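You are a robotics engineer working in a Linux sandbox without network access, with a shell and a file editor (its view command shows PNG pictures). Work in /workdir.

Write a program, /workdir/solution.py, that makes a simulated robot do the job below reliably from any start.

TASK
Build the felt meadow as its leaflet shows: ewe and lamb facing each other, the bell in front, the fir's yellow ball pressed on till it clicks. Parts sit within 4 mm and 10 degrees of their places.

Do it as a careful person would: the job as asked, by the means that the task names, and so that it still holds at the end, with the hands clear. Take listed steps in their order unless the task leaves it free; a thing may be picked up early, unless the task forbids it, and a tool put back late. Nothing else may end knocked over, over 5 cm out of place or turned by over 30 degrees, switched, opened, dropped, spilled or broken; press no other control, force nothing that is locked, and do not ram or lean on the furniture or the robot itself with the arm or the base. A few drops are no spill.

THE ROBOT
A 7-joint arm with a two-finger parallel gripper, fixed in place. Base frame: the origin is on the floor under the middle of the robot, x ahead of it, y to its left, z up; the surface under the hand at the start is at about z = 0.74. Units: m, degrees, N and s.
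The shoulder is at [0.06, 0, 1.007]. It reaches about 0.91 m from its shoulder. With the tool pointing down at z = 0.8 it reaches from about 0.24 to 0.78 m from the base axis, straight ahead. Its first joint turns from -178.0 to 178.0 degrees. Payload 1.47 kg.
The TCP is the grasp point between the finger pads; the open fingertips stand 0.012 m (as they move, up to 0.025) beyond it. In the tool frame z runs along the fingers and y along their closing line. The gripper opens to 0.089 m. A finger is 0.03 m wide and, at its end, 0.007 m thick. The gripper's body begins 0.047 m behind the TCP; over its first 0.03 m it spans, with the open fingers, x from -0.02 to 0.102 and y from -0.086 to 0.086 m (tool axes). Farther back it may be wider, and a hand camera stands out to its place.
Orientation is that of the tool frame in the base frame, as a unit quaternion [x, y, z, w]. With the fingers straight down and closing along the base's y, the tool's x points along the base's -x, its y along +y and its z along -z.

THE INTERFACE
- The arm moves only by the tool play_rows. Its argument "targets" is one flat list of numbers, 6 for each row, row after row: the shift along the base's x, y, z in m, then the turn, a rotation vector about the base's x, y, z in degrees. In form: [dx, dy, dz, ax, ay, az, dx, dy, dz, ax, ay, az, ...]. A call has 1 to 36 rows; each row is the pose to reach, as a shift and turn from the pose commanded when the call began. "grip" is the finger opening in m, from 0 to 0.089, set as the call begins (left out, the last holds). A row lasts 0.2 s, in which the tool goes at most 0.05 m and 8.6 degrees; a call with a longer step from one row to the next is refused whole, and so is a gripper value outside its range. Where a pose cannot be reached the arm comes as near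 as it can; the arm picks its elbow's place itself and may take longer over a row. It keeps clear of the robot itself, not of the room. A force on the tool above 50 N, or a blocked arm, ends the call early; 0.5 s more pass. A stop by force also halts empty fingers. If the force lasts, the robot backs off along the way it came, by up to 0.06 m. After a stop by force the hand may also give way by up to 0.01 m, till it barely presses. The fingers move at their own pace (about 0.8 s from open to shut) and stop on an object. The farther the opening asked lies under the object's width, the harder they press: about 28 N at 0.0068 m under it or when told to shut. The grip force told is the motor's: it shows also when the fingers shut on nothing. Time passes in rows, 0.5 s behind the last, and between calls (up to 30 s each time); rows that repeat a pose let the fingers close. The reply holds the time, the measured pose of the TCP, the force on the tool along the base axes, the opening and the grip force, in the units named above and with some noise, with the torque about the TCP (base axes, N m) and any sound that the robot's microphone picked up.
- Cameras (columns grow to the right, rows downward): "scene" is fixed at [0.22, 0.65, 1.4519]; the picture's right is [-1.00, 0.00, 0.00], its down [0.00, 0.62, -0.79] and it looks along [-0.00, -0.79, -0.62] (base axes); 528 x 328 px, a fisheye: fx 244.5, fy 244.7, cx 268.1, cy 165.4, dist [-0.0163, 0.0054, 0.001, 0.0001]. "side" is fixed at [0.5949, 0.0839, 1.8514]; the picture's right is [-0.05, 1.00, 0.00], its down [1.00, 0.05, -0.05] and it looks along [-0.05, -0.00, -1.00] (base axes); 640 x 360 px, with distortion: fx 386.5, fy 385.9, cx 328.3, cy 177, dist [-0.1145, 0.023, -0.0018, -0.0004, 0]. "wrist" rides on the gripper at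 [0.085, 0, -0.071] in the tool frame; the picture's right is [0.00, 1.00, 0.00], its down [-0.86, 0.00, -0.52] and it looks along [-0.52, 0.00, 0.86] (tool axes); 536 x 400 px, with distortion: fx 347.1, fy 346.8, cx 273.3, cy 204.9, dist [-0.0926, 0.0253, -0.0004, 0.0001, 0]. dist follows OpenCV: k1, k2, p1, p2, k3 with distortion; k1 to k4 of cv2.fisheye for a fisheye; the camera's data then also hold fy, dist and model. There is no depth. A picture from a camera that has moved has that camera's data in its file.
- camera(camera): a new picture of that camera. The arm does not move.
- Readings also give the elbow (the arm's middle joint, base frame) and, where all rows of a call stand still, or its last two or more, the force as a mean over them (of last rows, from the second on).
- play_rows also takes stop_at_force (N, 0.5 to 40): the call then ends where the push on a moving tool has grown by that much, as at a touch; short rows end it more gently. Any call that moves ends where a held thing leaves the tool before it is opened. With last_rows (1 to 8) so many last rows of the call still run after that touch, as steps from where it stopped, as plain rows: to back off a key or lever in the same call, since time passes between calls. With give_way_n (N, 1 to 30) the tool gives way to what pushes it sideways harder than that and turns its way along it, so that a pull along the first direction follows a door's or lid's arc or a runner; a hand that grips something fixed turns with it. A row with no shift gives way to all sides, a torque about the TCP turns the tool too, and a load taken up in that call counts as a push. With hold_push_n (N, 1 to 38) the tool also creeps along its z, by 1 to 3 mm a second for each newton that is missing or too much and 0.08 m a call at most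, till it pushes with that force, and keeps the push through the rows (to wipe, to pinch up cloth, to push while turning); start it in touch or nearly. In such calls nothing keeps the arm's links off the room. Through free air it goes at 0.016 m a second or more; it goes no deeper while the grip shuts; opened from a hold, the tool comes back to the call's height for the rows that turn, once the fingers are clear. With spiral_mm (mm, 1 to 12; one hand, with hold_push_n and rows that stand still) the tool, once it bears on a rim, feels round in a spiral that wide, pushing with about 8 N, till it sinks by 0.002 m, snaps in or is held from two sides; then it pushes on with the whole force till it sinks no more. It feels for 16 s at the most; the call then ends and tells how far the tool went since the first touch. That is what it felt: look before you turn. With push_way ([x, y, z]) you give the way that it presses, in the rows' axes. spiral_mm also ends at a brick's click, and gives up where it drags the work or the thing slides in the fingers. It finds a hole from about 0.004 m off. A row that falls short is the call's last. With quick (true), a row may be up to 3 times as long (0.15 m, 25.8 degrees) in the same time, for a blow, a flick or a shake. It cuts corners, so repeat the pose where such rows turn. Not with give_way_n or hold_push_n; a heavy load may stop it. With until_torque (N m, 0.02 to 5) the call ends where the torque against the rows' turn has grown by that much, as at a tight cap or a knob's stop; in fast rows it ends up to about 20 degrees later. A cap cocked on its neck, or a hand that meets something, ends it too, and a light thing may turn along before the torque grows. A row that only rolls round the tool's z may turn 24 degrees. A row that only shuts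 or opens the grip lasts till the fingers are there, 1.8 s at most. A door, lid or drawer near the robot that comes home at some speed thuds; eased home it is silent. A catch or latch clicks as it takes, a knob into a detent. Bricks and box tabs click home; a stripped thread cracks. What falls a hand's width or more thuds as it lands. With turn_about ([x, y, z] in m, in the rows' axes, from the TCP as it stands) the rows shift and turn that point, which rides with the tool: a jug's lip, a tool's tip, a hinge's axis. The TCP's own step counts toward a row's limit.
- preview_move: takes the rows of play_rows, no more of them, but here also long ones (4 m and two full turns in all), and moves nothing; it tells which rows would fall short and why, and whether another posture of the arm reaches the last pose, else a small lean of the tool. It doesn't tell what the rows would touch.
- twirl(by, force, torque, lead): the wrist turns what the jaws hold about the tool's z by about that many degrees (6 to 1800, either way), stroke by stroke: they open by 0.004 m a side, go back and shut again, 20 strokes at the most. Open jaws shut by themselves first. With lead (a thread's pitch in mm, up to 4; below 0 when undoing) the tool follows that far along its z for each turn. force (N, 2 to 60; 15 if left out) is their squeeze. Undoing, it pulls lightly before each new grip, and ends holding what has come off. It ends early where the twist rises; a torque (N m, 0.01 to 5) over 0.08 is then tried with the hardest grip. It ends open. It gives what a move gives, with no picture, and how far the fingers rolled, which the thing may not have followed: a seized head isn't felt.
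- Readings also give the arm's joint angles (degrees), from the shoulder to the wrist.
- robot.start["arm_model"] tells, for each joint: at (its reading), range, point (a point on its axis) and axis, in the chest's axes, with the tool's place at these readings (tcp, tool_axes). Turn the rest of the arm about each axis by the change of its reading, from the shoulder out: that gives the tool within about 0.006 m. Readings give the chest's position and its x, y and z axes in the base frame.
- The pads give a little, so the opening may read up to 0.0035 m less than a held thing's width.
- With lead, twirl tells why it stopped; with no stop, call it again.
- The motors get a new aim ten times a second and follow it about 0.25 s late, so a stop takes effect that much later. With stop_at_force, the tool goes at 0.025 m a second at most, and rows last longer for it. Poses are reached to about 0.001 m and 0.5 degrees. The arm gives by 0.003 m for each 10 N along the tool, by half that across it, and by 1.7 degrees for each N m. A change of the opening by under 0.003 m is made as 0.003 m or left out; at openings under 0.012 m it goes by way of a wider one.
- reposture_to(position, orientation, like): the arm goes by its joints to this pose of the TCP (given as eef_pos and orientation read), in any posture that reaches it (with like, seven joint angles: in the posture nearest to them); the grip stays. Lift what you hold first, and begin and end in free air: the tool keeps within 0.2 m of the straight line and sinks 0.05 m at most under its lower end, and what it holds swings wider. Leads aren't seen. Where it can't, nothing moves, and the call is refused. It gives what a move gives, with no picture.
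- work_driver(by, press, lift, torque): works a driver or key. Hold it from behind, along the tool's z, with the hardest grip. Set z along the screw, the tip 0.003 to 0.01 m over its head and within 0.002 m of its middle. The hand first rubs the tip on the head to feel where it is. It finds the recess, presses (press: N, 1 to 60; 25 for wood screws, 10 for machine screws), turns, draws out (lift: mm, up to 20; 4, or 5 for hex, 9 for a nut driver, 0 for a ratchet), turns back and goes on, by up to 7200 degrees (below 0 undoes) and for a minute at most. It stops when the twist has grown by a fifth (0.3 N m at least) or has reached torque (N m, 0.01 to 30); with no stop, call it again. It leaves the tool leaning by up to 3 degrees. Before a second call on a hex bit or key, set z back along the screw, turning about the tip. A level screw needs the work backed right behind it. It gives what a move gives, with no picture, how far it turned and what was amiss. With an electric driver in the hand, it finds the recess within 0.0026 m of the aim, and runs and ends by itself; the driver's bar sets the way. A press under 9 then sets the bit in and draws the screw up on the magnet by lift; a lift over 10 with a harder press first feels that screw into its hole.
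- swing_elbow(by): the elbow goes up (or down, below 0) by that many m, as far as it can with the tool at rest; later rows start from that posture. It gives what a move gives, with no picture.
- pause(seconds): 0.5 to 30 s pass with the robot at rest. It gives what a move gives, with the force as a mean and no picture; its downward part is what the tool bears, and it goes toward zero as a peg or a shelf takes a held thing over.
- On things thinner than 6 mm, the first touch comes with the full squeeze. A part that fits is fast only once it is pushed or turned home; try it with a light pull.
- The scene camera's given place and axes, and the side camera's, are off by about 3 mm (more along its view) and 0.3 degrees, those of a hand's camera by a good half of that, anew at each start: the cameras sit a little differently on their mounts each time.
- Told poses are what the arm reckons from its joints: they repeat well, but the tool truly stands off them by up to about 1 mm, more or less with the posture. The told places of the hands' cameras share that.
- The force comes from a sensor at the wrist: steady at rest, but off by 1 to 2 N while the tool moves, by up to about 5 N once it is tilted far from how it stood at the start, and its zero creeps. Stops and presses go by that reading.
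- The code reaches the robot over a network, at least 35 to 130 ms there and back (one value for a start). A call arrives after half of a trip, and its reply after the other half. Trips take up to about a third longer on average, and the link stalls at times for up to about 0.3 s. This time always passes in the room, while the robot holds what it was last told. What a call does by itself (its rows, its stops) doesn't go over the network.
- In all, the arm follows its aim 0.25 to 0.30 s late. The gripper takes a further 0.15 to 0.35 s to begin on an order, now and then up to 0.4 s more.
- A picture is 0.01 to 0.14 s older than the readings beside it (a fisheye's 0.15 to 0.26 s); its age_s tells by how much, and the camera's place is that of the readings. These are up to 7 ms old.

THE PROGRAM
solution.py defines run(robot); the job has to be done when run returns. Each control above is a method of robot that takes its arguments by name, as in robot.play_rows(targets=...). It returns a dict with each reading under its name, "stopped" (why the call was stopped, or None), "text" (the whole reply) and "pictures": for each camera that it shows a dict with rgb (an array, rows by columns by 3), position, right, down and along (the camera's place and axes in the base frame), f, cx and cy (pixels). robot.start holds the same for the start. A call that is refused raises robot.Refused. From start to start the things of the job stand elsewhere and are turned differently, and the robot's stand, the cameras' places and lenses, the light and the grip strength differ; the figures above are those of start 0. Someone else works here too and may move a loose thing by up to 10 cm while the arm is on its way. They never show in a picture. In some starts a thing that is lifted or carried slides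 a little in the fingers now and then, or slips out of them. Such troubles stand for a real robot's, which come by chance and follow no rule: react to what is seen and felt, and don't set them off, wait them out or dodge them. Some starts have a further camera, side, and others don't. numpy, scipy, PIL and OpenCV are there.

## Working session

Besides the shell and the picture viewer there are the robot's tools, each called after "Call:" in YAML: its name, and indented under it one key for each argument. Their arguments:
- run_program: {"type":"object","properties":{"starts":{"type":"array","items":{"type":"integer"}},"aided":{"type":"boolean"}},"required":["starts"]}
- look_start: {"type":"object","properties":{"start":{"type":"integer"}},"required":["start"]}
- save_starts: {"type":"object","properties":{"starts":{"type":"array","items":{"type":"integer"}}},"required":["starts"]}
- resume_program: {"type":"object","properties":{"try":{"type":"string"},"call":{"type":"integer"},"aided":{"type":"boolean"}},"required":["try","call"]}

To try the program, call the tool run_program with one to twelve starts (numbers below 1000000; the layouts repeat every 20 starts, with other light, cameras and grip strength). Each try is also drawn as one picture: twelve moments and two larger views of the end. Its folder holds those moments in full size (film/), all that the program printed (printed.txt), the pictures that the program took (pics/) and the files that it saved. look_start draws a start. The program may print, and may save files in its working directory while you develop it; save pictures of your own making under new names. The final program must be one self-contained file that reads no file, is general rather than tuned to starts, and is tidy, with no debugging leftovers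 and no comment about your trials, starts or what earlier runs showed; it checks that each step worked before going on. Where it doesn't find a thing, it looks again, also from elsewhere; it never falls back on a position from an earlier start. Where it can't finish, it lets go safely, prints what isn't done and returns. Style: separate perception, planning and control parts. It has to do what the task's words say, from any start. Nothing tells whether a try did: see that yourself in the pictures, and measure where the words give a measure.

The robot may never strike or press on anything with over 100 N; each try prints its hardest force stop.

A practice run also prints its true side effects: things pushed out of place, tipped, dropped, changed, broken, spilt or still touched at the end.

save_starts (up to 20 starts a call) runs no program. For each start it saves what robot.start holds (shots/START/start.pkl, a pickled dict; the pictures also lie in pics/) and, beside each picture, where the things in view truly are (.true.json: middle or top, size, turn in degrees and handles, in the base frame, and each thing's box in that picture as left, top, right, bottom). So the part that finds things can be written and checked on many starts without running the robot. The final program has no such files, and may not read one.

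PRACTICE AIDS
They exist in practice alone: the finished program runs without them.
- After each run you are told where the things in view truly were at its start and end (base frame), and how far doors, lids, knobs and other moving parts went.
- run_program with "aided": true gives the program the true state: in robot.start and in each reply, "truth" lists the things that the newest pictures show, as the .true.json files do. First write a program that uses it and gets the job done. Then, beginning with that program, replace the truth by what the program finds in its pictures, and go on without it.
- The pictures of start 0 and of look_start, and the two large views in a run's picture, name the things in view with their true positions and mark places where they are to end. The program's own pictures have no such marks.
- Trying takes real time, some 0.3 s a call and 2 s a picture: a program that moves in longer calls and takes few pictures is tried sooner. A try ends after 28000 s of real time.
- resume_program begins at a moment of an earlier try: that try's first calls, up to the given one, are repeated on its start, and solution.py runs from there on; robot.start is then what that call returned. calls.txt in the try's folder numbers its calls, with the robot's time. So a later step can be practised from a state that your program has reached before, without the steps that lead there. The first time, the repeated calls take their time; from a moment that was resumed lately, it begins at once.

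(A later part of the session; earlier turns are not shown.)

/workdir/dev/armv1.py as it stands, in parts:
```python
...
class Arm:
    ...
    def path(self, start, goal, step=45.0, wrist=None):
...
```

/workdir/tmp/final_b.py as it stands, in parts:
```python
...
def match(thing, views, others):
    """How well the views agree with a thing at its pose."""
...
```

Call:
run_program:
  starts: [644,647,648,649,650,651,652,653,654,655,656,657]
  aided: false

```text
start 644: the program ran to its end; ended at 915 s after 565 calls; force stops 0; side effects: none; picture: runs/070_start644/film.png
truly, at the start (base frame, m): meadow slab middle [0.46, 0.276, 0.761], turned -45.0 degrees; black leg middle [0.24, 0.284, 0.779], turned -45.0 degrees; black leg middle [0.271, 0.252, 0.779], turned -45.0 degrees; black leg middle [0.302, 0.221, 0.779], turned -45.0 degrees; black leg middle [0.333, 0.19, 0.779], turned -45.0 degrees; ewe body middle [0.284, 0.569, 0.785], turned -19.0 degrees; ewe head middle [0.176, 0.529, 0.756], turned 41.0 degrees; bell collar middle [0.294, 0.422, 0.76], turned -35.0 degrees; tail pompom middle [0.29, 0.363, 0.757], turned -8.0 degrees; brown leg middle [0.405, 0.118, 0.774], turned -45.0 degrees; brown leg middle [0.436, 0.087, 0.774], turned -45.0 degrees; brown leg middle [0.467, 0.056, 0.774], turned -45.0 degrees; lamb body middle [0.571, -0.115, 0.775], turned 66.0 degrees; lamb head middle [0.207, 0.339, 0.761], turned -60.0 degrees; fir trunk middle [0.566, 0.057, 0.816], turned -45.0 degrees; largest fir tier middle [0.675, 0.053, 0.759], turned -45.0 degrees
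truly, at the end (base frame, m): meadow slab middle [0.46, 0.276, 0.761], turned -45.0 degrees; black leg middle [0.384, 0.36, 0.785], turned -60.0 degrees; black leg middle [0.404, 0.379, 0.785], turned -45.0 degrees; black leg middle [0.417, 0.328, 0.785], turned -45.0 degrees; ewe body middle [0.41, 0.354, 0.838], turned -45.0 degrees; ewe head middle [0.436, 0.329, 0.877], turned -44.0 degrees; bell collar middle [0.433, 0.332, 0.859], turned -45.0 degrees; tail pompom middle [0.386, 0.378, 0.86], turned -19.0 degrees; lamb body middle [0.458, 0.221, 0.818], turned 136.0 degrees; lamb head middle [0.435, 0.243, 0.844], turned 139.0 degrees; fir trunk middle [0.564, 0.222, 0.822], turned -30.0 degrees; largest fir tier middle [0.564, 0.221, 0.805], turned -33.0 degrees; large fir tier middle [0.564, 0.222, 0.825], turned -39.0 degrees; small fir tier middle [0.564, 0.222, 0.845], turned 98.0 degrees; smallest fir tier middle [0.564, 0.222, 0.865], turned -159.0 degrees; felt top ball middle [0.564, 0.222, 0.885], turned 61.0 degrees
Trouble with the large tier: the grip on the large tier is not as planned
The meadow is built.

start 647: the program ran to its end; ended at 846 s after 539 calls; force stops 0; side effects: none; picture: runs/070_start647/film.png
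truly, at the start (base frame, m): meadow slab middle [0.566, 0.311, 0.761], turned -45.0 degrees; black leg middle [0.346, 0.319, 0.779], turned -45.0 degrees; black leg middle [0.377, 0.288, 0.779], turned -45.0 degrees; black leg middle [0.408, 0.257, 0.779], turned -45.0 degrees; black leg middle [0.439, 0.226, 0.779], turned -45.0 degrees; ewe body middle [0.375, 0.598, 0.785], turned -167.0 degrees; ewe head middle [0.256, 0.494, 0.763], turned -40.0 degrees; bell collar middle [0.4, 0.457, 0.76], turned -35.0 degrees; tail pompom middle [0.457, 0.509, 0.757], turned -154.0 degrees; brown leg middle [0.48, 0.185, 0.774], turned -45.0 degrees; brown leg middle [0.511, 0.154, 0.774], turned -45.0 degrees; brown leg middle [0.542, 0.123, 0.774], turned -45.0 degrees; brown leg middle [0.573, 0.091, 0.774], turned -45.0 degrees; lamb body middle [0.737, -0.021, 0.775], turned 88.0 degrees; lamb head middle [0.354, 0.393, 0.761], turned 134.0 degrees; fir trunk middle [0.672, 0.092, 0.816], turned -45.0 degrees
truly, at the end (base frame, m): meadow slab middle [0.566, 0.311, 0.761], turned -45.0 degrees; black leg middle [0.49, 0.396, 0.785], turned -60.0 degrees; black leg middle [0.509, 0.415, 0.785], turned -45.0 degrees; black leg middle [0.523, 0.363, 0.785], turned -45.0 degrees; black leg middle [0.542, 0.382, 0.785], turned -30.0 degrees; ewe body middle [0.516, 0.39, 0.838], turned -45.0 degrees; ewe head middle [0.541, 0.364, 0.877], turned -46.0 degrees; bell collar middle [0.539, 0.367, 0.859], turned -46.0 degrees; tail pompom middle [0.492, 0.413, 0.86], turned -151.0 degrees; brown leg middle [0.557, 0.278, 0.78], turned 1.0 degrees; brown leg middle [0.582, 0.253, 0.78], turned -30.0 degrees; lamb body middle [0.565, 0.256, 0.818], turned 135.0 degrees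; lamb head middle [0.542, 0.28, 0.844], turned 135.0 degrees; fir trunk middle [0.669, 0.257, 0.822], turned -31.0 degrees; largest fir tier middle [0.669, 0.258, 0.805], turned -28.0 degrees; large fir tier middle [0.67, 0.257, 0.825], turned 84.0 degrees
Trouble with the tail pompom: the tail pompom is not where it was
The meadow is built.

start 648: the program ran to its end; ended at 866 s after 545 calls; force stops 0; side effects: none; picture: runs/070_start648/film.png
truly, at the start (base frame, m): meadow slab middle [0.459, 0.347, 0.761], turned -45.0 degrees; black leg middle [0.24, 0.354, 0.779], turned -45.0 degrees; black leg middle [0.271, 0.323, 0.779], turned -45.0 degrees; black leg middle [0.302, 0.292, 0.779], turned -45.0 degrees; black leg middle [0.333, 0.261, 0.779], turned -45.0 degrees; ewe body middle [0.267, 0.648, 0.785], turned 171.0 degrees; ewe head middle [0.358, 0.558, 0.763], turned 10.0 degrees; bell collar middle [0.294, 0.492, 0.76], turned -35.0 degrees; tail pompom middle [0.093, 0.543, 0.748], turned 38.0 degrees; brown leg middle [0.374, 0.22, 0.774], turned -45.0 degrees; brown leg middle [0.405, 0.189, 0.774], turned -45.0 degrees; brown leg middle [0.436, 0.158, 0.774], turned -45.0 degrees; brown leg middle [0.467, 0.127, 0.774], turned -45.0 degrees; lamb body middle [0.513, 0.015, 0.775], turned -89.0 degrees; lamb head middle [0.184, 0.434, 0.761], turned -119.0 degrees; fir trunk middle [0.566, 0.127, 0.816], turned -45.0 degrees
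truly, at the end (base frame, m): meadow slab middle [0.46, 0.347, 0.761], turned -45.0 degrees; ewe body middle [0.41, 0.424, 0.838], turned -45.0 degrees; ewe head middle [0.436, 0.399, 0.877], turned -45.0 degrees; bell collar middle [0.433, 0.402, 0.859], turned -45.0 degrees; tail pompom middle [0.387, 0.448, 0.86], turned -44.0 degrees; lamb body middle [0.458, 0.292, 0.818], turned 135.0 degrees; lamb head middle [0.435, 0.315, 0.844], turned 135.0 degrees; fir trunk middle [0.564, 0.292, 0.822], turned 0.0 degrees; largest fir tier middle [0.564, 0.292, 0.805], turned -4.0 degrees; large fir tier middle [0.564, 0.291, 0.825], turned -9.0 degrees; small fir tier middle [0.564, 0.292, 0.845], turned 47.0 degrees; smallest fir tier middle [0.564, 0.292, 0.865], turned 99.0 degrees; felt top ball middle [0.564, 0.292, 0.885], turned -108.0 degrees; purple project board middle [0.431, 0.318, 0.753], turned -45.0 degrees; leaflet middle [0.654, 0.5, 0.873], turned -45.0 degrees
The meadow is built.

start 649: the program ran to its end; ended at 867 s after 524 calls; force stops 0; side effects: none; picture: runs/070_start649/film.png
truly, at the start (base frame, m): meadow slab middle [0.429, -0.088, 0.761], turned 89.0 degrees; black leg middle [0.32, 0.081, 0.779], turned -90.0 degrees; black leg middle [0.32, 0.037, 0.779], turned -90.0 degrees; black leg middle [0.32, -0.007, 0.779], turned -90.0 degrees; black leg middle [0.32, -0.051, 0.779], turned -90.0 degrees; ewe body middle [0.543, 0.236, 0.785], turned -103.0 degrees; ewe head middle [0.453, 0.216, 0.763], turned -102.0 degrees; bell collar middle [0.456, 0.14, 0.76], turned -80.0 degrees; tail pompom middle [0.56, 0.101, 0.757], turned -142.0 degrees; brown leg middle [0.32, -0.109, 0.774], turned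 -90.0 degrees; brown leg middle [0.32, -0.153, 0.774], turned -90.0 degrees; brown leg middle [0.32, -0.197, 0.774], turned -90.0 degrees; brown leg middle [0.32, -0.241, 0.774], turned -90.0 degrees; lamb body middle [0.276, -0.363, 0.775], turned -48.0 degrees; lamb head middle [0.371, 0.274, 0.761], turned 118.0 degrees; fir trunk middle [0.39, -0.31, 0.816], turned -90.0 degrees
truly, at the end (base frame, m): meadow slab middle [0.429, -0.088, 0.761], turned 89.0 degrees; black leg middle [0.42, -0.201, 0.785], turned -136.0 degrees; black leg middle [0.393, -0.2, 0.785], turned -94.0 degrees; black leg middle [0.422, -0.155, 0.785], turned -128.0 degrees; black leg middle [0.394, -0.154, 0.785], turned -105.0 degrees; ewe body middle [0.408, -0.178, 0.838], turned 88.0 degrees; ewe head middle [0.409, -0.142, 0.877], turned 89.0 degrees; bell collar middle [0.408, -0.146, 0.859], turned 89.0 degrees; tail pompom middle [0.407, -0.212, 0.86], turned 171.0 degrees; brown leg middle [0.479, -0.071, 0.78], turned -76.0 degrees; brown leg middle [0.459, -0.071, 0.78], turned -77.0 degrees; brown leg middle [0.48, -0.036, 0.78], turned -46.0 degrees; brown leg middle [0.459, -0.036, 0.78], turned -77.0 degrees; lamb body middle [0.47, -0.051, 0.818], turned -91.0 degrees; lamb head middle [0.469, -0.083, 0.844], turned -92.0 degrees; fir trunk middle [0.396, 0.025, 0.822], turned -46.0 degrees
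The meadow is built.

start 650: the program ran to its end; ended at 804 s after 513 calls; force stops 0; side effects: none; picture: runs/070_start650/film.png
truly, at the start (base frame, m): meadow slab middle [0.46, 0.276, 0.761], turned -45.0 degrees; black leg middle [0.24, 0.284, 0.779], turned -45.0 degrees; black leg middle [0.271, 0.253, 0.779], turned -45.0 degrees; black leg middle [0.302, 0.221, 0.779], turned -45.0 degrees; black leg middle [0.333, 0.19, 0.779], turned -45.0 degrees; ewe body middle [0.268, 0.539, 0.785], turned 141.0 degrees; ewe head middle [0.124, 0.431, 0.763], turned -73.0 degrees; bell collar middle [0.294, 0.422, 0.76], turned -35.0 degrees; tail pompom middle [0.235, 0.441, 0.757], turned 128.0 degrees; brown leg middle [0.374, 0.149, 0.774], turned -45.0 degrees; brown leg middle [0.405, 0.118, 0.774], turned -45.0 degrees; brown leg middle [0.436, 0.087, 0.774], turned -45.0 degrees; brown leg middle [0.467, 0.056, 0.774], turned -45.0 degrees; lamb body middle [0.573, -0.081, 0.775], turned -62.0 degrees; lamb head middle [0.175, 0.375, 0.761], turned 158.0 degrees; fir trunk middle [0.566, 0.057, 0.816], turned -45.0 degrees
truly, at the end (base frame, m): meadow slab middle [0.46, 0.276, 0.761], turned -45.0 degrees; black leg middle [0.384, 0.36, 0.785], turned -60.0 degrees; black leg middle [0.404, 0.379, 0.785], turned -46.0 degrees; black leg middle [0.417, 0.328, 0.785], turned -45.0 degrees; black leg middle [0.436, 0.347, 0.785], turned -30.0 degrees; ewe body middle [0.41, 0.354, 0.838], turned -45.0 degrees; ewe head middle [0.436, 0.329, 0.877], turned -44.0 degrees; bell collar middle [0.433, 0.331, 0.859], turned -44.0 degrees; tail pompom middle [0.386, 0.377, 0.86], turned 114.0 degrees; lamb body middle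 [0.458, 0.221, 0.818], turned 135.0 degrees; lamb head middle [0.435, 0.245, 0.844], turned 135.0 degrees; largest fir tier middle [0.564, 0.222, 0.805], turned -29.0 degrees; large fir tier middle [0.564, 0.222, 0.825], turned -36.0 degrees; small fir tier middle [0.564, 0.222, 0.845], turned -113.0 degrees; smallest fir tier middle [0.564, 0.223, 0.865], turned -73.0 degrees; felt top ball middle [0.564, 0.222, 0.885], turned -109.0 degrees
The meadow is built.

start 651: the program ran to its end; ended at 952 s after 570 calls; force stops 0; side effects: none; picture: runs/070_start651/film.png
truly, at the start (base frame, m): meadow slab middle [0.566, 0.382, 0.761], turned -45.0 degrees; black leg middle [0.346, 0.39, 0.779], turned -45.0 degrees; black leg middle [0.377, 0.359, 0.779], turned -45.0 degrees; black leg middle [0.408, 0.328, 0.779], turned -45.0 degrees; black leg middle [0.439, 0.296, 0.779], turned -45.0 degrees; ewe body middle [0.42, 0.626, 0.785], turned -37.0 degrees; ewe head middle [0.234, 0.55, 0.763], turned -40.0 degrees; bell collar middle [0.4, 0.528, 0.76], turned -35.0 degrees; tail pompom middle [0.346, 0.586, 0.757], turned 24.0 degrees; brown leg middle [0.48, 0.255, 0.774], turned -45.0 degrees; brown leg middle [0.511, 0.224, 0.774], turned -45.0 degrees; brown leg middle [0.542, 0.193, 0.774], turned -45.0 degrees; brown leg middle [0.573, 0.162, 0.774], turned -45.0 degrees; lamb body middle [0.644, 0.048, 0.775], turned -2.0 degrees; lamb head middle [0.331, 0.498, 0.761], turned -22.0 degrees; fir trunk middle [0.672, 0.163, 0.816], turned -45.0 degrees
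truly, at the end (base frame, m): meadow slab middle [0.566, 0.382, 0.761], turned -45.0 degrees; black leg middle [0.49, 0.466, 0.785], turned -60.0 degrees; black leg middle [0.509, 0.486, 0.785], turned -45.0 degrees; black leg middle [0.523, 0.434, 0.785], turned -45.0 degrees; black leg middle [0.542, 0.453, 0.785], turned -29.0 degrees; ewe body middle [0.515, 0.46, 0.838], turned -45.0 degrees; ewe head middle [0.541, 0.435, 0.877], turned -45.0 degrees; bell collar middle [0.538, 0.438, 0.859], turned -45.0 degrees; tail pompom middle [0.491, 0.484, 0.86], turned 1.0 degrees; lamb body middle [0.564, 0.327, 0.818], turned 135.0 degrees; lamb head middle [0.541, 0.35, 0.844], turned 135.0 degrees; fir trunk middle [0.67, 0.328, 0.822], turned -31.0 degrees; largest fir tier middle [0.67, 0.328, 0.805], turned -29.0 degrees; large fir tier middle [0.67, 0.328, 0.825], turned -42.0 degrees; small fir tier middle [0.67, 0.327, 0.845], turned -53.0 degrees; smallest fir tier middle [0.67, 0.328, 0.865], turned 141.0 degrees
Trouble with the lamb's head: stopped in row 6: the held thing left the tool; the commanded pose is now the measured one
The meadow is built.

start 652: the program ran to its end; ended at 875 s after 523 calls; force stops 0; side effects: none; picture: runs/070_start652/film.png
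truly, at the start (base frame, m): meadow slab middle [0.621, 0.3, 0.761], turned 138.0 degrees; black leg middle [0.381, 0.284, 0.779], turned -45.0 degrees; black leg middle [0.412, 0.253, 0.779], turned -45.0 degrees; black leg middle [0.443, 0.222, 0.779], turned -45.0 degrees; black leg middle [0.474, 0.19, 0.779], turned -45.0 degrees; ewe body middle [0.41, 0.557, 0.785], turned -53.0 degrees; ewe head middle [0.381, 0.457, 0.763], turned 125.0 degrees; bell collar middle [0.435, 0.422, 0.76], turned -35.0 degrees; tail pompom middle [0.485, 0.43, 0.757], turned -49.0 degrees; brown leg middle [0.515, 0.149, 0.774], turned -45.0 degrees; brown leg middle [0.547, 0.118, 0.774], turned -45.0 degrees; brown leg middle [0.578, 0.087, 0.774], turned -45.0 degrees; lamb body middle [0.792, -0.082, 0.77], turned 11.0 degrees; fir trunk middle [0.707, 0.057, 0.816], turned -45.0 degrees; largest fir tier middle [0.817, 0.053, 0.759], turned -45.0 degrees; large fir tier middle [0.817, 0.174, 0.759], turned -45.0 degrees
truly, at the end (base frame, m): meadow slab middle [0.621, 0.3, 0.761], turned 138.0 degrees; black leg middle [0.701, 0.22, 0.785], turned -96.0 degrees; black leg middle [0.682, 0.2, 0.785], turned -27.0 degrees; black leg middle [0.666, 0.25, 0.785], turned -43.0 degrees; black leg middle [0.648, 0.23, 0.785], turned -57.0 degrees; ewe body middle [0.675, 0.226, 0.838], turned 139.0 degrees; ewe head middle [0.648, 0.25, 0.877], turned 139.0 degrees; bell collar middle [0.651, 0.247, 0.859], turned 139.0 degrees; tail pompom middle [0.7, 0.203, 0.86], turned -65.0 degrees; lamb body middle [0.619, 0.356, 0.818], turned -41.0 degrees; lamb head middle [0.643, 0.334, 0.844], turned -41.0 degrees; fir trunk middle [0.514, 0.349, 0.822], turned -12.0 degrees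; largest fir tier middle [0.514, 0.35, 0.805], turned -10.0 degrees; large fir tier middle [0.515, 0.349, 0.825], turned -18.0 degrees; small fir tier middle [0.514, 0.349, 0.845], turned -138.0 degrees; smallest fir tier middle [0.514, 0.35, 0.865], turned -12.0 degrees
truly, parts that move: red beads drawer slides from 0 (shut) to 129 (open) mm: 0 at the start, 0 to 0 on the way, 0 at the end; red buttons drawer slides from 0 (shut) to 129 (open) mm: 0 at the start, 0 to 0 on the way, 0 at the end
The meadow is built.

start 653: the program ran to its end; ended at 847 s after 532 calls; force stops 0; side effects: none; picture: runs/070_start653/film.png
truly, at the start (base frame, m): meadow slab middle [0.602, 0.373, 0.761], turned -48.0 degrees; black leg middle [0.381, 0.354, 0.779], turned -45.0 degrees; black leg middle [0.412, 0.323, 0.779], turned -45.0 degrees; black leg middle [0.443, 0.292, 0.779], turned -45.0 degrees; black leg middle [0.474, 0.261, 0.779], turned -45.0 degrees; ewe body middle [0.451, 0.607, 0.785], turned -27.0 degrees; ewe head middle [0.276, 0.548, 0.754], turned 47.0 degrees; bell collar middle [0.435, 0.492, 0.76], turned -35.0 degrees; tail pompom middle [0.32, 0.394, 0.757], turned -45.0 degrees; brown leg middle [0.515, 0.22, 0.774], turned -45.0 degrees; brown leg middle [0.547, 0.189, 0.774], turned -45.0 degrees; brown leg middle [0.578, 0.158, 0.774], turned -45.0 degrees; brown leg middle [0.609, 0.127, 0.774], turned -45.0 degrees; lamb body middle [0.653, 0.031, 0.775], turned -176.0 degrees; lamb head middle [0.28, 0.452, 0.761], turned 27.0 degrees; fir trunk middle [0.707, 0.127, 0.816], turned -45.0 degrees
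truly, at the end (base frame, m): meadow slab middle [0.603, 0.373, 0.761], turned -48.0 degrees; black leg middle [0.532, 0.462, 0.785], turned -49.0 degrees; black leg middle [0.553, 0.48, 0.785], turned -33.0 degrees; black leg middle [0.563, 0.428, 0.785], turned -34.0 degrees; black leg middle [0.583, 0.446, 0.785], turned -34.0 degrees; ewe body middle [0.557, 0.454, 0.838], turned -49.0 degrees; ewe head middle [0.582, 0.427, 0.877], turned -49.0 degrees; bell collar middle [0.578, 0.431, 0.859], turned -48.0 degrees; tail pompom middle [0.535, 0.479, 0.86], turned -58.0 degrees; brown leg middle [0.576, 0.327, 0.78], turned -48.0 degrees; brown leg middle [0.592, 0.34, 0.78], turned -33.0 degrees; brown leg middle [0.615, 0.314, 0.78], turned -34.0 degrees; lamb body middle [0.598, 0.318, 0.818], turned 131.0 degrees; lamb head middle [0.576, 0.343, 0.844], turned 131.0 degrees; fir trunk middle [0.703, 0.313, 0.822], turned -2.0 degrees; largest fir tier middle [0.703, 0.312, 0.805], turned -34.0 degrees
The meadow is built.

start 654: the program ran to its end; ended at 868 s after 538 calls; force stops 0; side effects: none; picture: runs/070_start654/film.png
truly, at the start (base frame, m): meadow slab middle [0.566, 0.241, 0.761], turned -45.0 degrees; black leg middle [0.346, 0.248, 0.779], turned -45.0 degrees; black leg middle [0.377, 0.217, 0.779], turned -45.0 degrees; black leg middle [0.408, 0.186, 0.779], turned -45.0 degrees; black leg middle [0.439, 0.155, 0.779], turned -45.0 degrees; ewe body middle [0.384, 0.535, 0.785], turned 134.0 degrees; ewe head middle [0.257, 0.419, 0.763], turned 134.0 degrees; bell collar middle [0.4, 0.386, 0.76], turned -35.0 degrees; tail pompom middle [0.352, 0.313, 0.757], turned -108.0 degrees; brown leg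 middle [0.48, 0.114, 0.774], turned -45.0 degrees; brown leg middle [0.511, 0.083, 0.774], turned -45.0 degrees; brown leg middle [0.542, 0.052, 0.774], turned -45.0 degrees; brown leg middle [0.573, 0.021, 0.774], turned -45.0 degrees; lamb body middle [0.688, -0.098, 0.775], turned 122.0 degrees; lamb head middle [0.237, 0.331, 0.761], turned 137.0 degrees; fir trunk middle [0.672, 0.021, 0.816], turned -45.0 degrees
truly, at the end (base frame, m): meadow slab middle [0.566, 0.241, 0.761], turned -45.0 degrees; black leg middle [0.49, 0.325, 0.785], turned -60.0 degrees; black leg middle [0.509, 0.344, 0.785], turned -30.0 degrees; black leg middle [0.523, 0.293, 0.785], turned -46.0 degrees; ewe body middle [0.516, 0.318, 0.838], turned -45.0 degrees; ewe head middle [0.542, 0.293, 0.877], turned -45.0 degrees; bell collar middle [0.539, 0.296, 0.859], turned -44.0 degrees; tail pompom middle [0.492, 0.342, 0.86], turned -107.0 degrees; lamb body middle [0.564, 0.185, 0.818], turned 135.0 degrees; lamb head middle [0.541, 0.209, 0.844], turned 134.0 degrees; fir trunk middle [0.669, 0.186, 0.822], turned -30.0 degrees; largest fir tier middle [0.669, 0.186, 0.805], turned -28.0 degrees; large fir tier middle [0.669, 0.186, 0.825], turned -96.0 degrees; small fir tier middle [0.67, 0.187, 0.845], turned -118.0 degrees; smallest fir tier middle [0.67, 0.186, 0.865], turned -105.0 degrees; felt top ball middle [0.669, 0.186, 0.885], turned -108.0 degrees
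The meadow is built.

start 655: the program ran to its end; ended at 980 s after 577 calls; force stops 0; side effects: none; picture: runs/070_start655/film.png
truly, at the start (base frame, m): meadow slab middle [0.59, 0.349, 0.761], turned -44.0 degrees; black leg middle [0.37, 0.354, 0.779], turned -44.0 degrees; black leg middle [0.465, 0.262, 0.779], turned -44.0 degrees; ewe body middle [0.458, 0.572, 0.785], turned 125.0 degrees; ewe head middle [0.392, 0.648, 0.763], turned 166.0 degrees; bell collar middle [0.422, 0.493, 0.76], turned -34.0 degrees; tail pompom middle [0.365, 0.422, 0.757], turned -3.0 degrees; brown leg middle [0.506, 0.222, 0.774], turned -44.0 degrees; brown leg middle [0.538, 0.191, 0.774], turned -44.0 degrees; brown leg middle [0.57, 0.16, 0.774], turned -44.0 degrees; brown leg middle [0.601, 0.13, 0.774], turned -44.0 degrees; lamb body middle [0.67, 0.048, 0.775], turned 88.0 degrees; lamb head middle [0.226, 0.484, 0.761], turned -141.0 degrees; fir trunk middle [0.7, 0.132, 0.816], turned -44.0 degrees; largest fir tier middle [0.809, 0.13, 0.759], turned -44.0 degrees; large fir tier middle [0.807, 0.25, 0.759], turned -44.0 degrees
truly, at the end (base frame, m): meadow slab middle [0.59, 0.349, 0.761], turned -44.0 degrees; black leg middle [0.513, 0.433, 0.785], turned -59.0 degrees; black leg middle [0.565, 0.42, 0.785], turned -30.0 degrees; ewe body middle [0.539, 0.426, 0.838], turned -44.0 degrees; ewe head middle [0.566, 0.401, 0.877], turned -44.0 degrees; bell collar middle [0.562, 0.405, 0.859], turned -46.0 degrees; tail pompom middle [0.515, 0.45, 0.86], turned -19.0 degrees; brown leg middle [0.582, 0.316, 0.78], turned 1.0 degrees; brown leg middle [0.607, 0.292, 0.78], turned -30.0 degrees; lamb body middle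 [0.589, 0.294, 0.818], turned 135.0 degrees; lamb head middle [0.566, 0.317, 0.844], turned 136.0 degrees; fir trunk middle [0.695, 0.297, 0.822], turned -29.0 degrees; largest fir tier middle [0.695, 0.297, 0.805], turned -29.0 degrees; large fir tier middle [0.695, 0.297, 0.825], turned -42.0 degrees; small fir tier middle [0.695, 0.296, 0.845], turned 164.0 degrees; smallest fir tier middle [0.695, 0.297, 0.865], turned -75.0 degrees
truly, parts that move: red buttons drawer slides from 0 (shut) to 129 (open) mm: 0 at the start, 0 to 0 on the way, 0 at the end
Trouble with the ewe's head: the ewe's head does not sit in its place
The meadow is built.

start 656: the program ran to its end; ended at 890 s after 556 calls; force stops 0; side effects: none; picture: runs/070_start656/film.png
truly, at the start (base frame, m): meadow slab middle [0.53, 0.347, 0.761], turned -45.0 degrees; black leg middle [0.31, 0.354, 0.779], turned -45.0 degrees; black leg middle [0.341, 0.323, 0.779], turned -45.0 degrees; black leg middle [0.373, 0.292, 0.779], turned -45.0 degrees; black leg middle [0.404, 0.261, 0.779], turned -45.0 degrees; ewe body middle [0.36, 0.634, 0.785], turned 103.0 degrees; ewe head middle [0.309, 0.544, 0.763], turned -57.0 degrees; bell collar middle [0.364, 0.492, 0.76], turned -35.0 degrees; tail pompom middle [0.22, 0.467, 0.757], turned -170.0 degrees; brown leg middle [0.445, 0.22, 0.774], turned -45.0 degrees; brown leg middle [0.476, 0.189, 0.774], turned -45.0 degrees; brown leg middle [0.507, 0.158, 0.774], turned -45.0 degrees; brown leg middle [0.538, 0.127, 0.774], turned -45.0 degrees; lamb body middle [0.65, -0.056, 0.773], turned 10.0 degrees; lamb head middle [0.278, 0.437, 0.761], turned -136.0 degrees; fir trunk middle [0.636, 0.128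, 0.816], turned -45.0 degrees
truly, at the end (base frame, m): meadow slab middle [0.53, 0.347, 0.761], turned -45.0 degrees; black leg middle [0.455, 0.431, 0.785], turned -60.0 degrees; black leg middle [0.474, 0.45, 0.785], turned -45.0 degrees; black leg middle [0.488, 0.398, 0.785], turned -45.0 degrees; black leg middle [0.506, 0.418, 0.785], turned -30.0 degrees; ewe body middle [0.481, 0.425, 0.838], turned -44.0 degrees; ewe head middle [0.506, 0.4, 0.877], turned -44.0 degrees; bell collar middle [0.503, 0.403, 0.859], turned -44.0 degrees; tail pompom middle [0.457, 0.448, 0.86], turned 162.0 degrees; brown leg middle [0.532, 0.274, 0.78], turned -30.0 degrees; lamb body middle [0.529, 0.291, 0.818], turned 135.0 degrees; lamb head middle [0.506, 0.314, 0.844], turned 135.0 degrees; fir trunk middle [0.635, 0.292, 0.822], turned -29.0 degrees; largest fir tier middle [0.635, 0.292, 0.805], turned -22.0 degrees; large fir tier middle [0.635, 0.292, 0.825], turned -142.0 degrees; small fir tier middle [0.635, 0.293, 0.845], turned -80.0 degrees
The meadow is built.

start 657: the program ran to its end; ended at 1653 s after 1142 calls; force stops 0; side effects: fm ewe head on the floor; picture: runs/070_start657/film.png
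truly, at the start (base frame, m): meadow slab middle [0.424, 0.311, 0.761], turned -45.0 degrees; black leg middle [0.204, 0.319, 0.779], turned -45.0 degrees; black leg middle [0.235, 0.288, 0.779], turned -45.0 degrees; black leg middle [0.266, 0.257, 0.779], turned -45.0 degrees; black leg middle [0.298, 0.226, 0.779], turned -45.0 degrees; ewe body middle [0.32, 0.526, 0.785], turned -88.0 degrees; ewe head middle [0.093, 0.429, 0.763], turned 113.0 degrees; bell collar middle [0.258, 0.457, 0.76], turned -35.0 degrees; tail pompom middle [0.159, 0.361, 0.757], turned -50.0 degrees; brown leg middle [0.339, 0.185, 0.774], turned -45.0 degrees; brown leg middle [0.37, 0.154, 0.774], turned -45.0 degrees; brown leg middle [0.401, 0.122, 0.774], turned -45.0 degrees; brown leg middle [0.432, 0.091, 0.774], turned -45.0 degrees; lamb body middle [0.536, -0.064, 0.775], turned 111.0 degrees; lamb head middle [0.213, 0.39, 0.761], turned 106.0 degrees; fir trunk middle [0.53, 0.092, 0.816], turned -45.0 degrees
truly, at the end (base frame, m): meadow slab middle [0.424, 0.311, 0.761], turned -45.0 degrees; black leg middle [0.349, 0.396, 0.785], turned -60.0 degrees; black leg middle [0.368, 0.415, 0.785], turned -45.0 degrees; black leg middle [0.382, 0.363, 0.785], turned -60.0 degrees; black leg middle [0.4, 0.382, 0.785], turned -30.0 degrees; ewe body middle [0.375, 0.389, 0.838], turned -46.0 degrees; ewe head middle [-0.44, 0.409, 0.013], turned 172.0 degrees; bell collar middle [0.396, 0.367, 0.859], turned -46.0 degrees; tail pompom middle [0.351, 0.413, 0.86], turned -64.0 degrees; brown leg middle [0.401, 0.263, 0.78], turned -45.0 degrees; brown leg middle [0.416, 0.278, 0.78], turned 0.0 degrees; brown leg middle [0.44, 0.253, 0.78], turned -30.0 degrees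; lamb body middle [0.422, 0.256, 0.818], turned 135.0 degrees; lamb head middle [0.213, 0.39, 0.761], turned 106.0 degrees; fir trunk middle [0.53, 0.092, 0.816], turned -45.0 degrees; largest fir tier middle [0.64, 0.089, 0.759], turned -45.0 degrees
Trouble with the ewe's head: stopped in row 5: the held thing left the tool; the commanded pose is now the measured one
Trouble with the ewe's head: the ewe's head is not to be seen
Trouble with the ewe's head: the ewe's head is not to be seen
Trouble with the ewe's head: the ewe's head is not to be seen
Trouble with the ewe's head: the ewe's head is not to be seen
Trouble with the ewe's head: the ewe's head is not to be seen
Trouble with the ewe's head: the ewe's head is not to be seen
Trouble with the ewe's head: the ewe's head is not to be seen
Trouble with the ewe's head: the ewe's head is not to be seen
Trouble with the ewe's head: the ewe's head is not to be seen
Trouble with the ewe's head: the ewe's head is not to be seen
Trouble with the ewe's head: the ewe's head is not to be seen
Trouble with the ewe's head: the ewe's head is not to be seen
Trouble with the ewe's head: the ewe's head is not to be seen
Trouble with the ewe's head: the ewe's head is not to be seen
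Trouble with the ewe's head: the ewe's head is not to be seen
Trouble with the ewe's head: the ewe's head is not to be seen
Trouble with the ewe's head: the ewe's head is not to be seen
Trouble with the ewe's head: the ewe's head is not to be seen
Trouble with the ewe's head: the ewe's head is not to be seen
Stopped: the ewe's head could not be put in its place
Not done: ewe's head, lamb's head, trunk, largest tier, large tier, small tier, smallest tier, yellow ball
```

```bash
cd /workdir; md5sum solution.py tmp/final_b.py; ls runs | tail -15; ls runs/070_start647; ls runs/070_start647/pics | sort -n | tail -8; ls runs/070_start647/film
```

```text
2f52bd16c08c6c0ee861081b914bf6e5  solution.py
2f52bd16c08c6c0ee861081b914bf6e5  tmp/final_b.py
069_start644
069_start645
069_start646
070_start644
070_start647
070_start648
070_start649
070_start650
070_start651
070_start652
070_start653
070_start654
070_start655
070_start656
070_start657
calls.txt
film
film.png
pics
printed.txt
solution.py
586_wrist.json
586_wrist.png
588_wrist.json
588_wrist.png
590_wrist.json
590_wrist.png
592_wrist.json
592_wrist.png
00_0s.png
01_43s.png
02_77s.png
03_99s.png
04_142s.png
05_198s.png
06_275s.png
07_383s.png
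08_530s.png
09_621s.png
10_727s.png
11_846s.png
```

```bash
cd /workdir; cat > tmp/sheet70.py <<'E'
import glob,os,re,cv2,numpy as np
runs=[644]+list(range(647,658))
rows=[]
for s in runs:
    d=f'runs/070_start{s}/pics'
    fs=sorted(glob.glob(d+'/*_wrist.png'),key=lambda f:int(re.match(r'\d+',os.path.basename(f)).group()))[-4:]
    ims=[]
    for f in fs:
        im=cv2.resize(cv2.imread(f),(480,358))
        cv2.putText(im,f'{s} {os.path.basename(f)[:-10]}',(5,22),0,0.7,(0,0,255),2)
        ims.append(im)
    rows.append(np.hstack(ims))
for k in range(3):
    cv2.imwrite(f'tmp/end70_{k}.png',np.vstack(rows[4*k:4*k+4]))
E
python3 tmp/sheet70.py; for s in 644 647 648 649 650 651 652 653 654 655 656 657; do echo "== $s"; tail -4 runs/070_start$s/printed.txt; done
```

```text
== 644
Trouble with the large tier: the grip on the large tier is not as planned
The meadow is built.
== 647
Trouble with the tail pompom: the tail pompom is not where it was
The meadow is built.
== 648
The meadow is built.
== 649
The meadow is built.
== 650
The meadow is built.
== 651
Trouble with the lamb's head: stopped in row 6: the held thing left the tool; the commanded pose is now the measured one
The meadow is built.
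== 652
The meadow is built.
== 653
The meadow is built.
== 654
The meadow is built.
== 655
Trouble with the ewe's head: the ewe's head does not sit in its place
The meadow is built.
== 656
The meadow is built.
== 657
Trouble with the ewe's head: the ewe's head is not to be seen
Trouble with the ewe's head: the ewe's head is not to be seen
Stopped: the ewe's head could not be put in its place
Not done: ewe's head, lamb's head, trunk, largest tier, large tier, small tier, smallest tier, yellow ball
```

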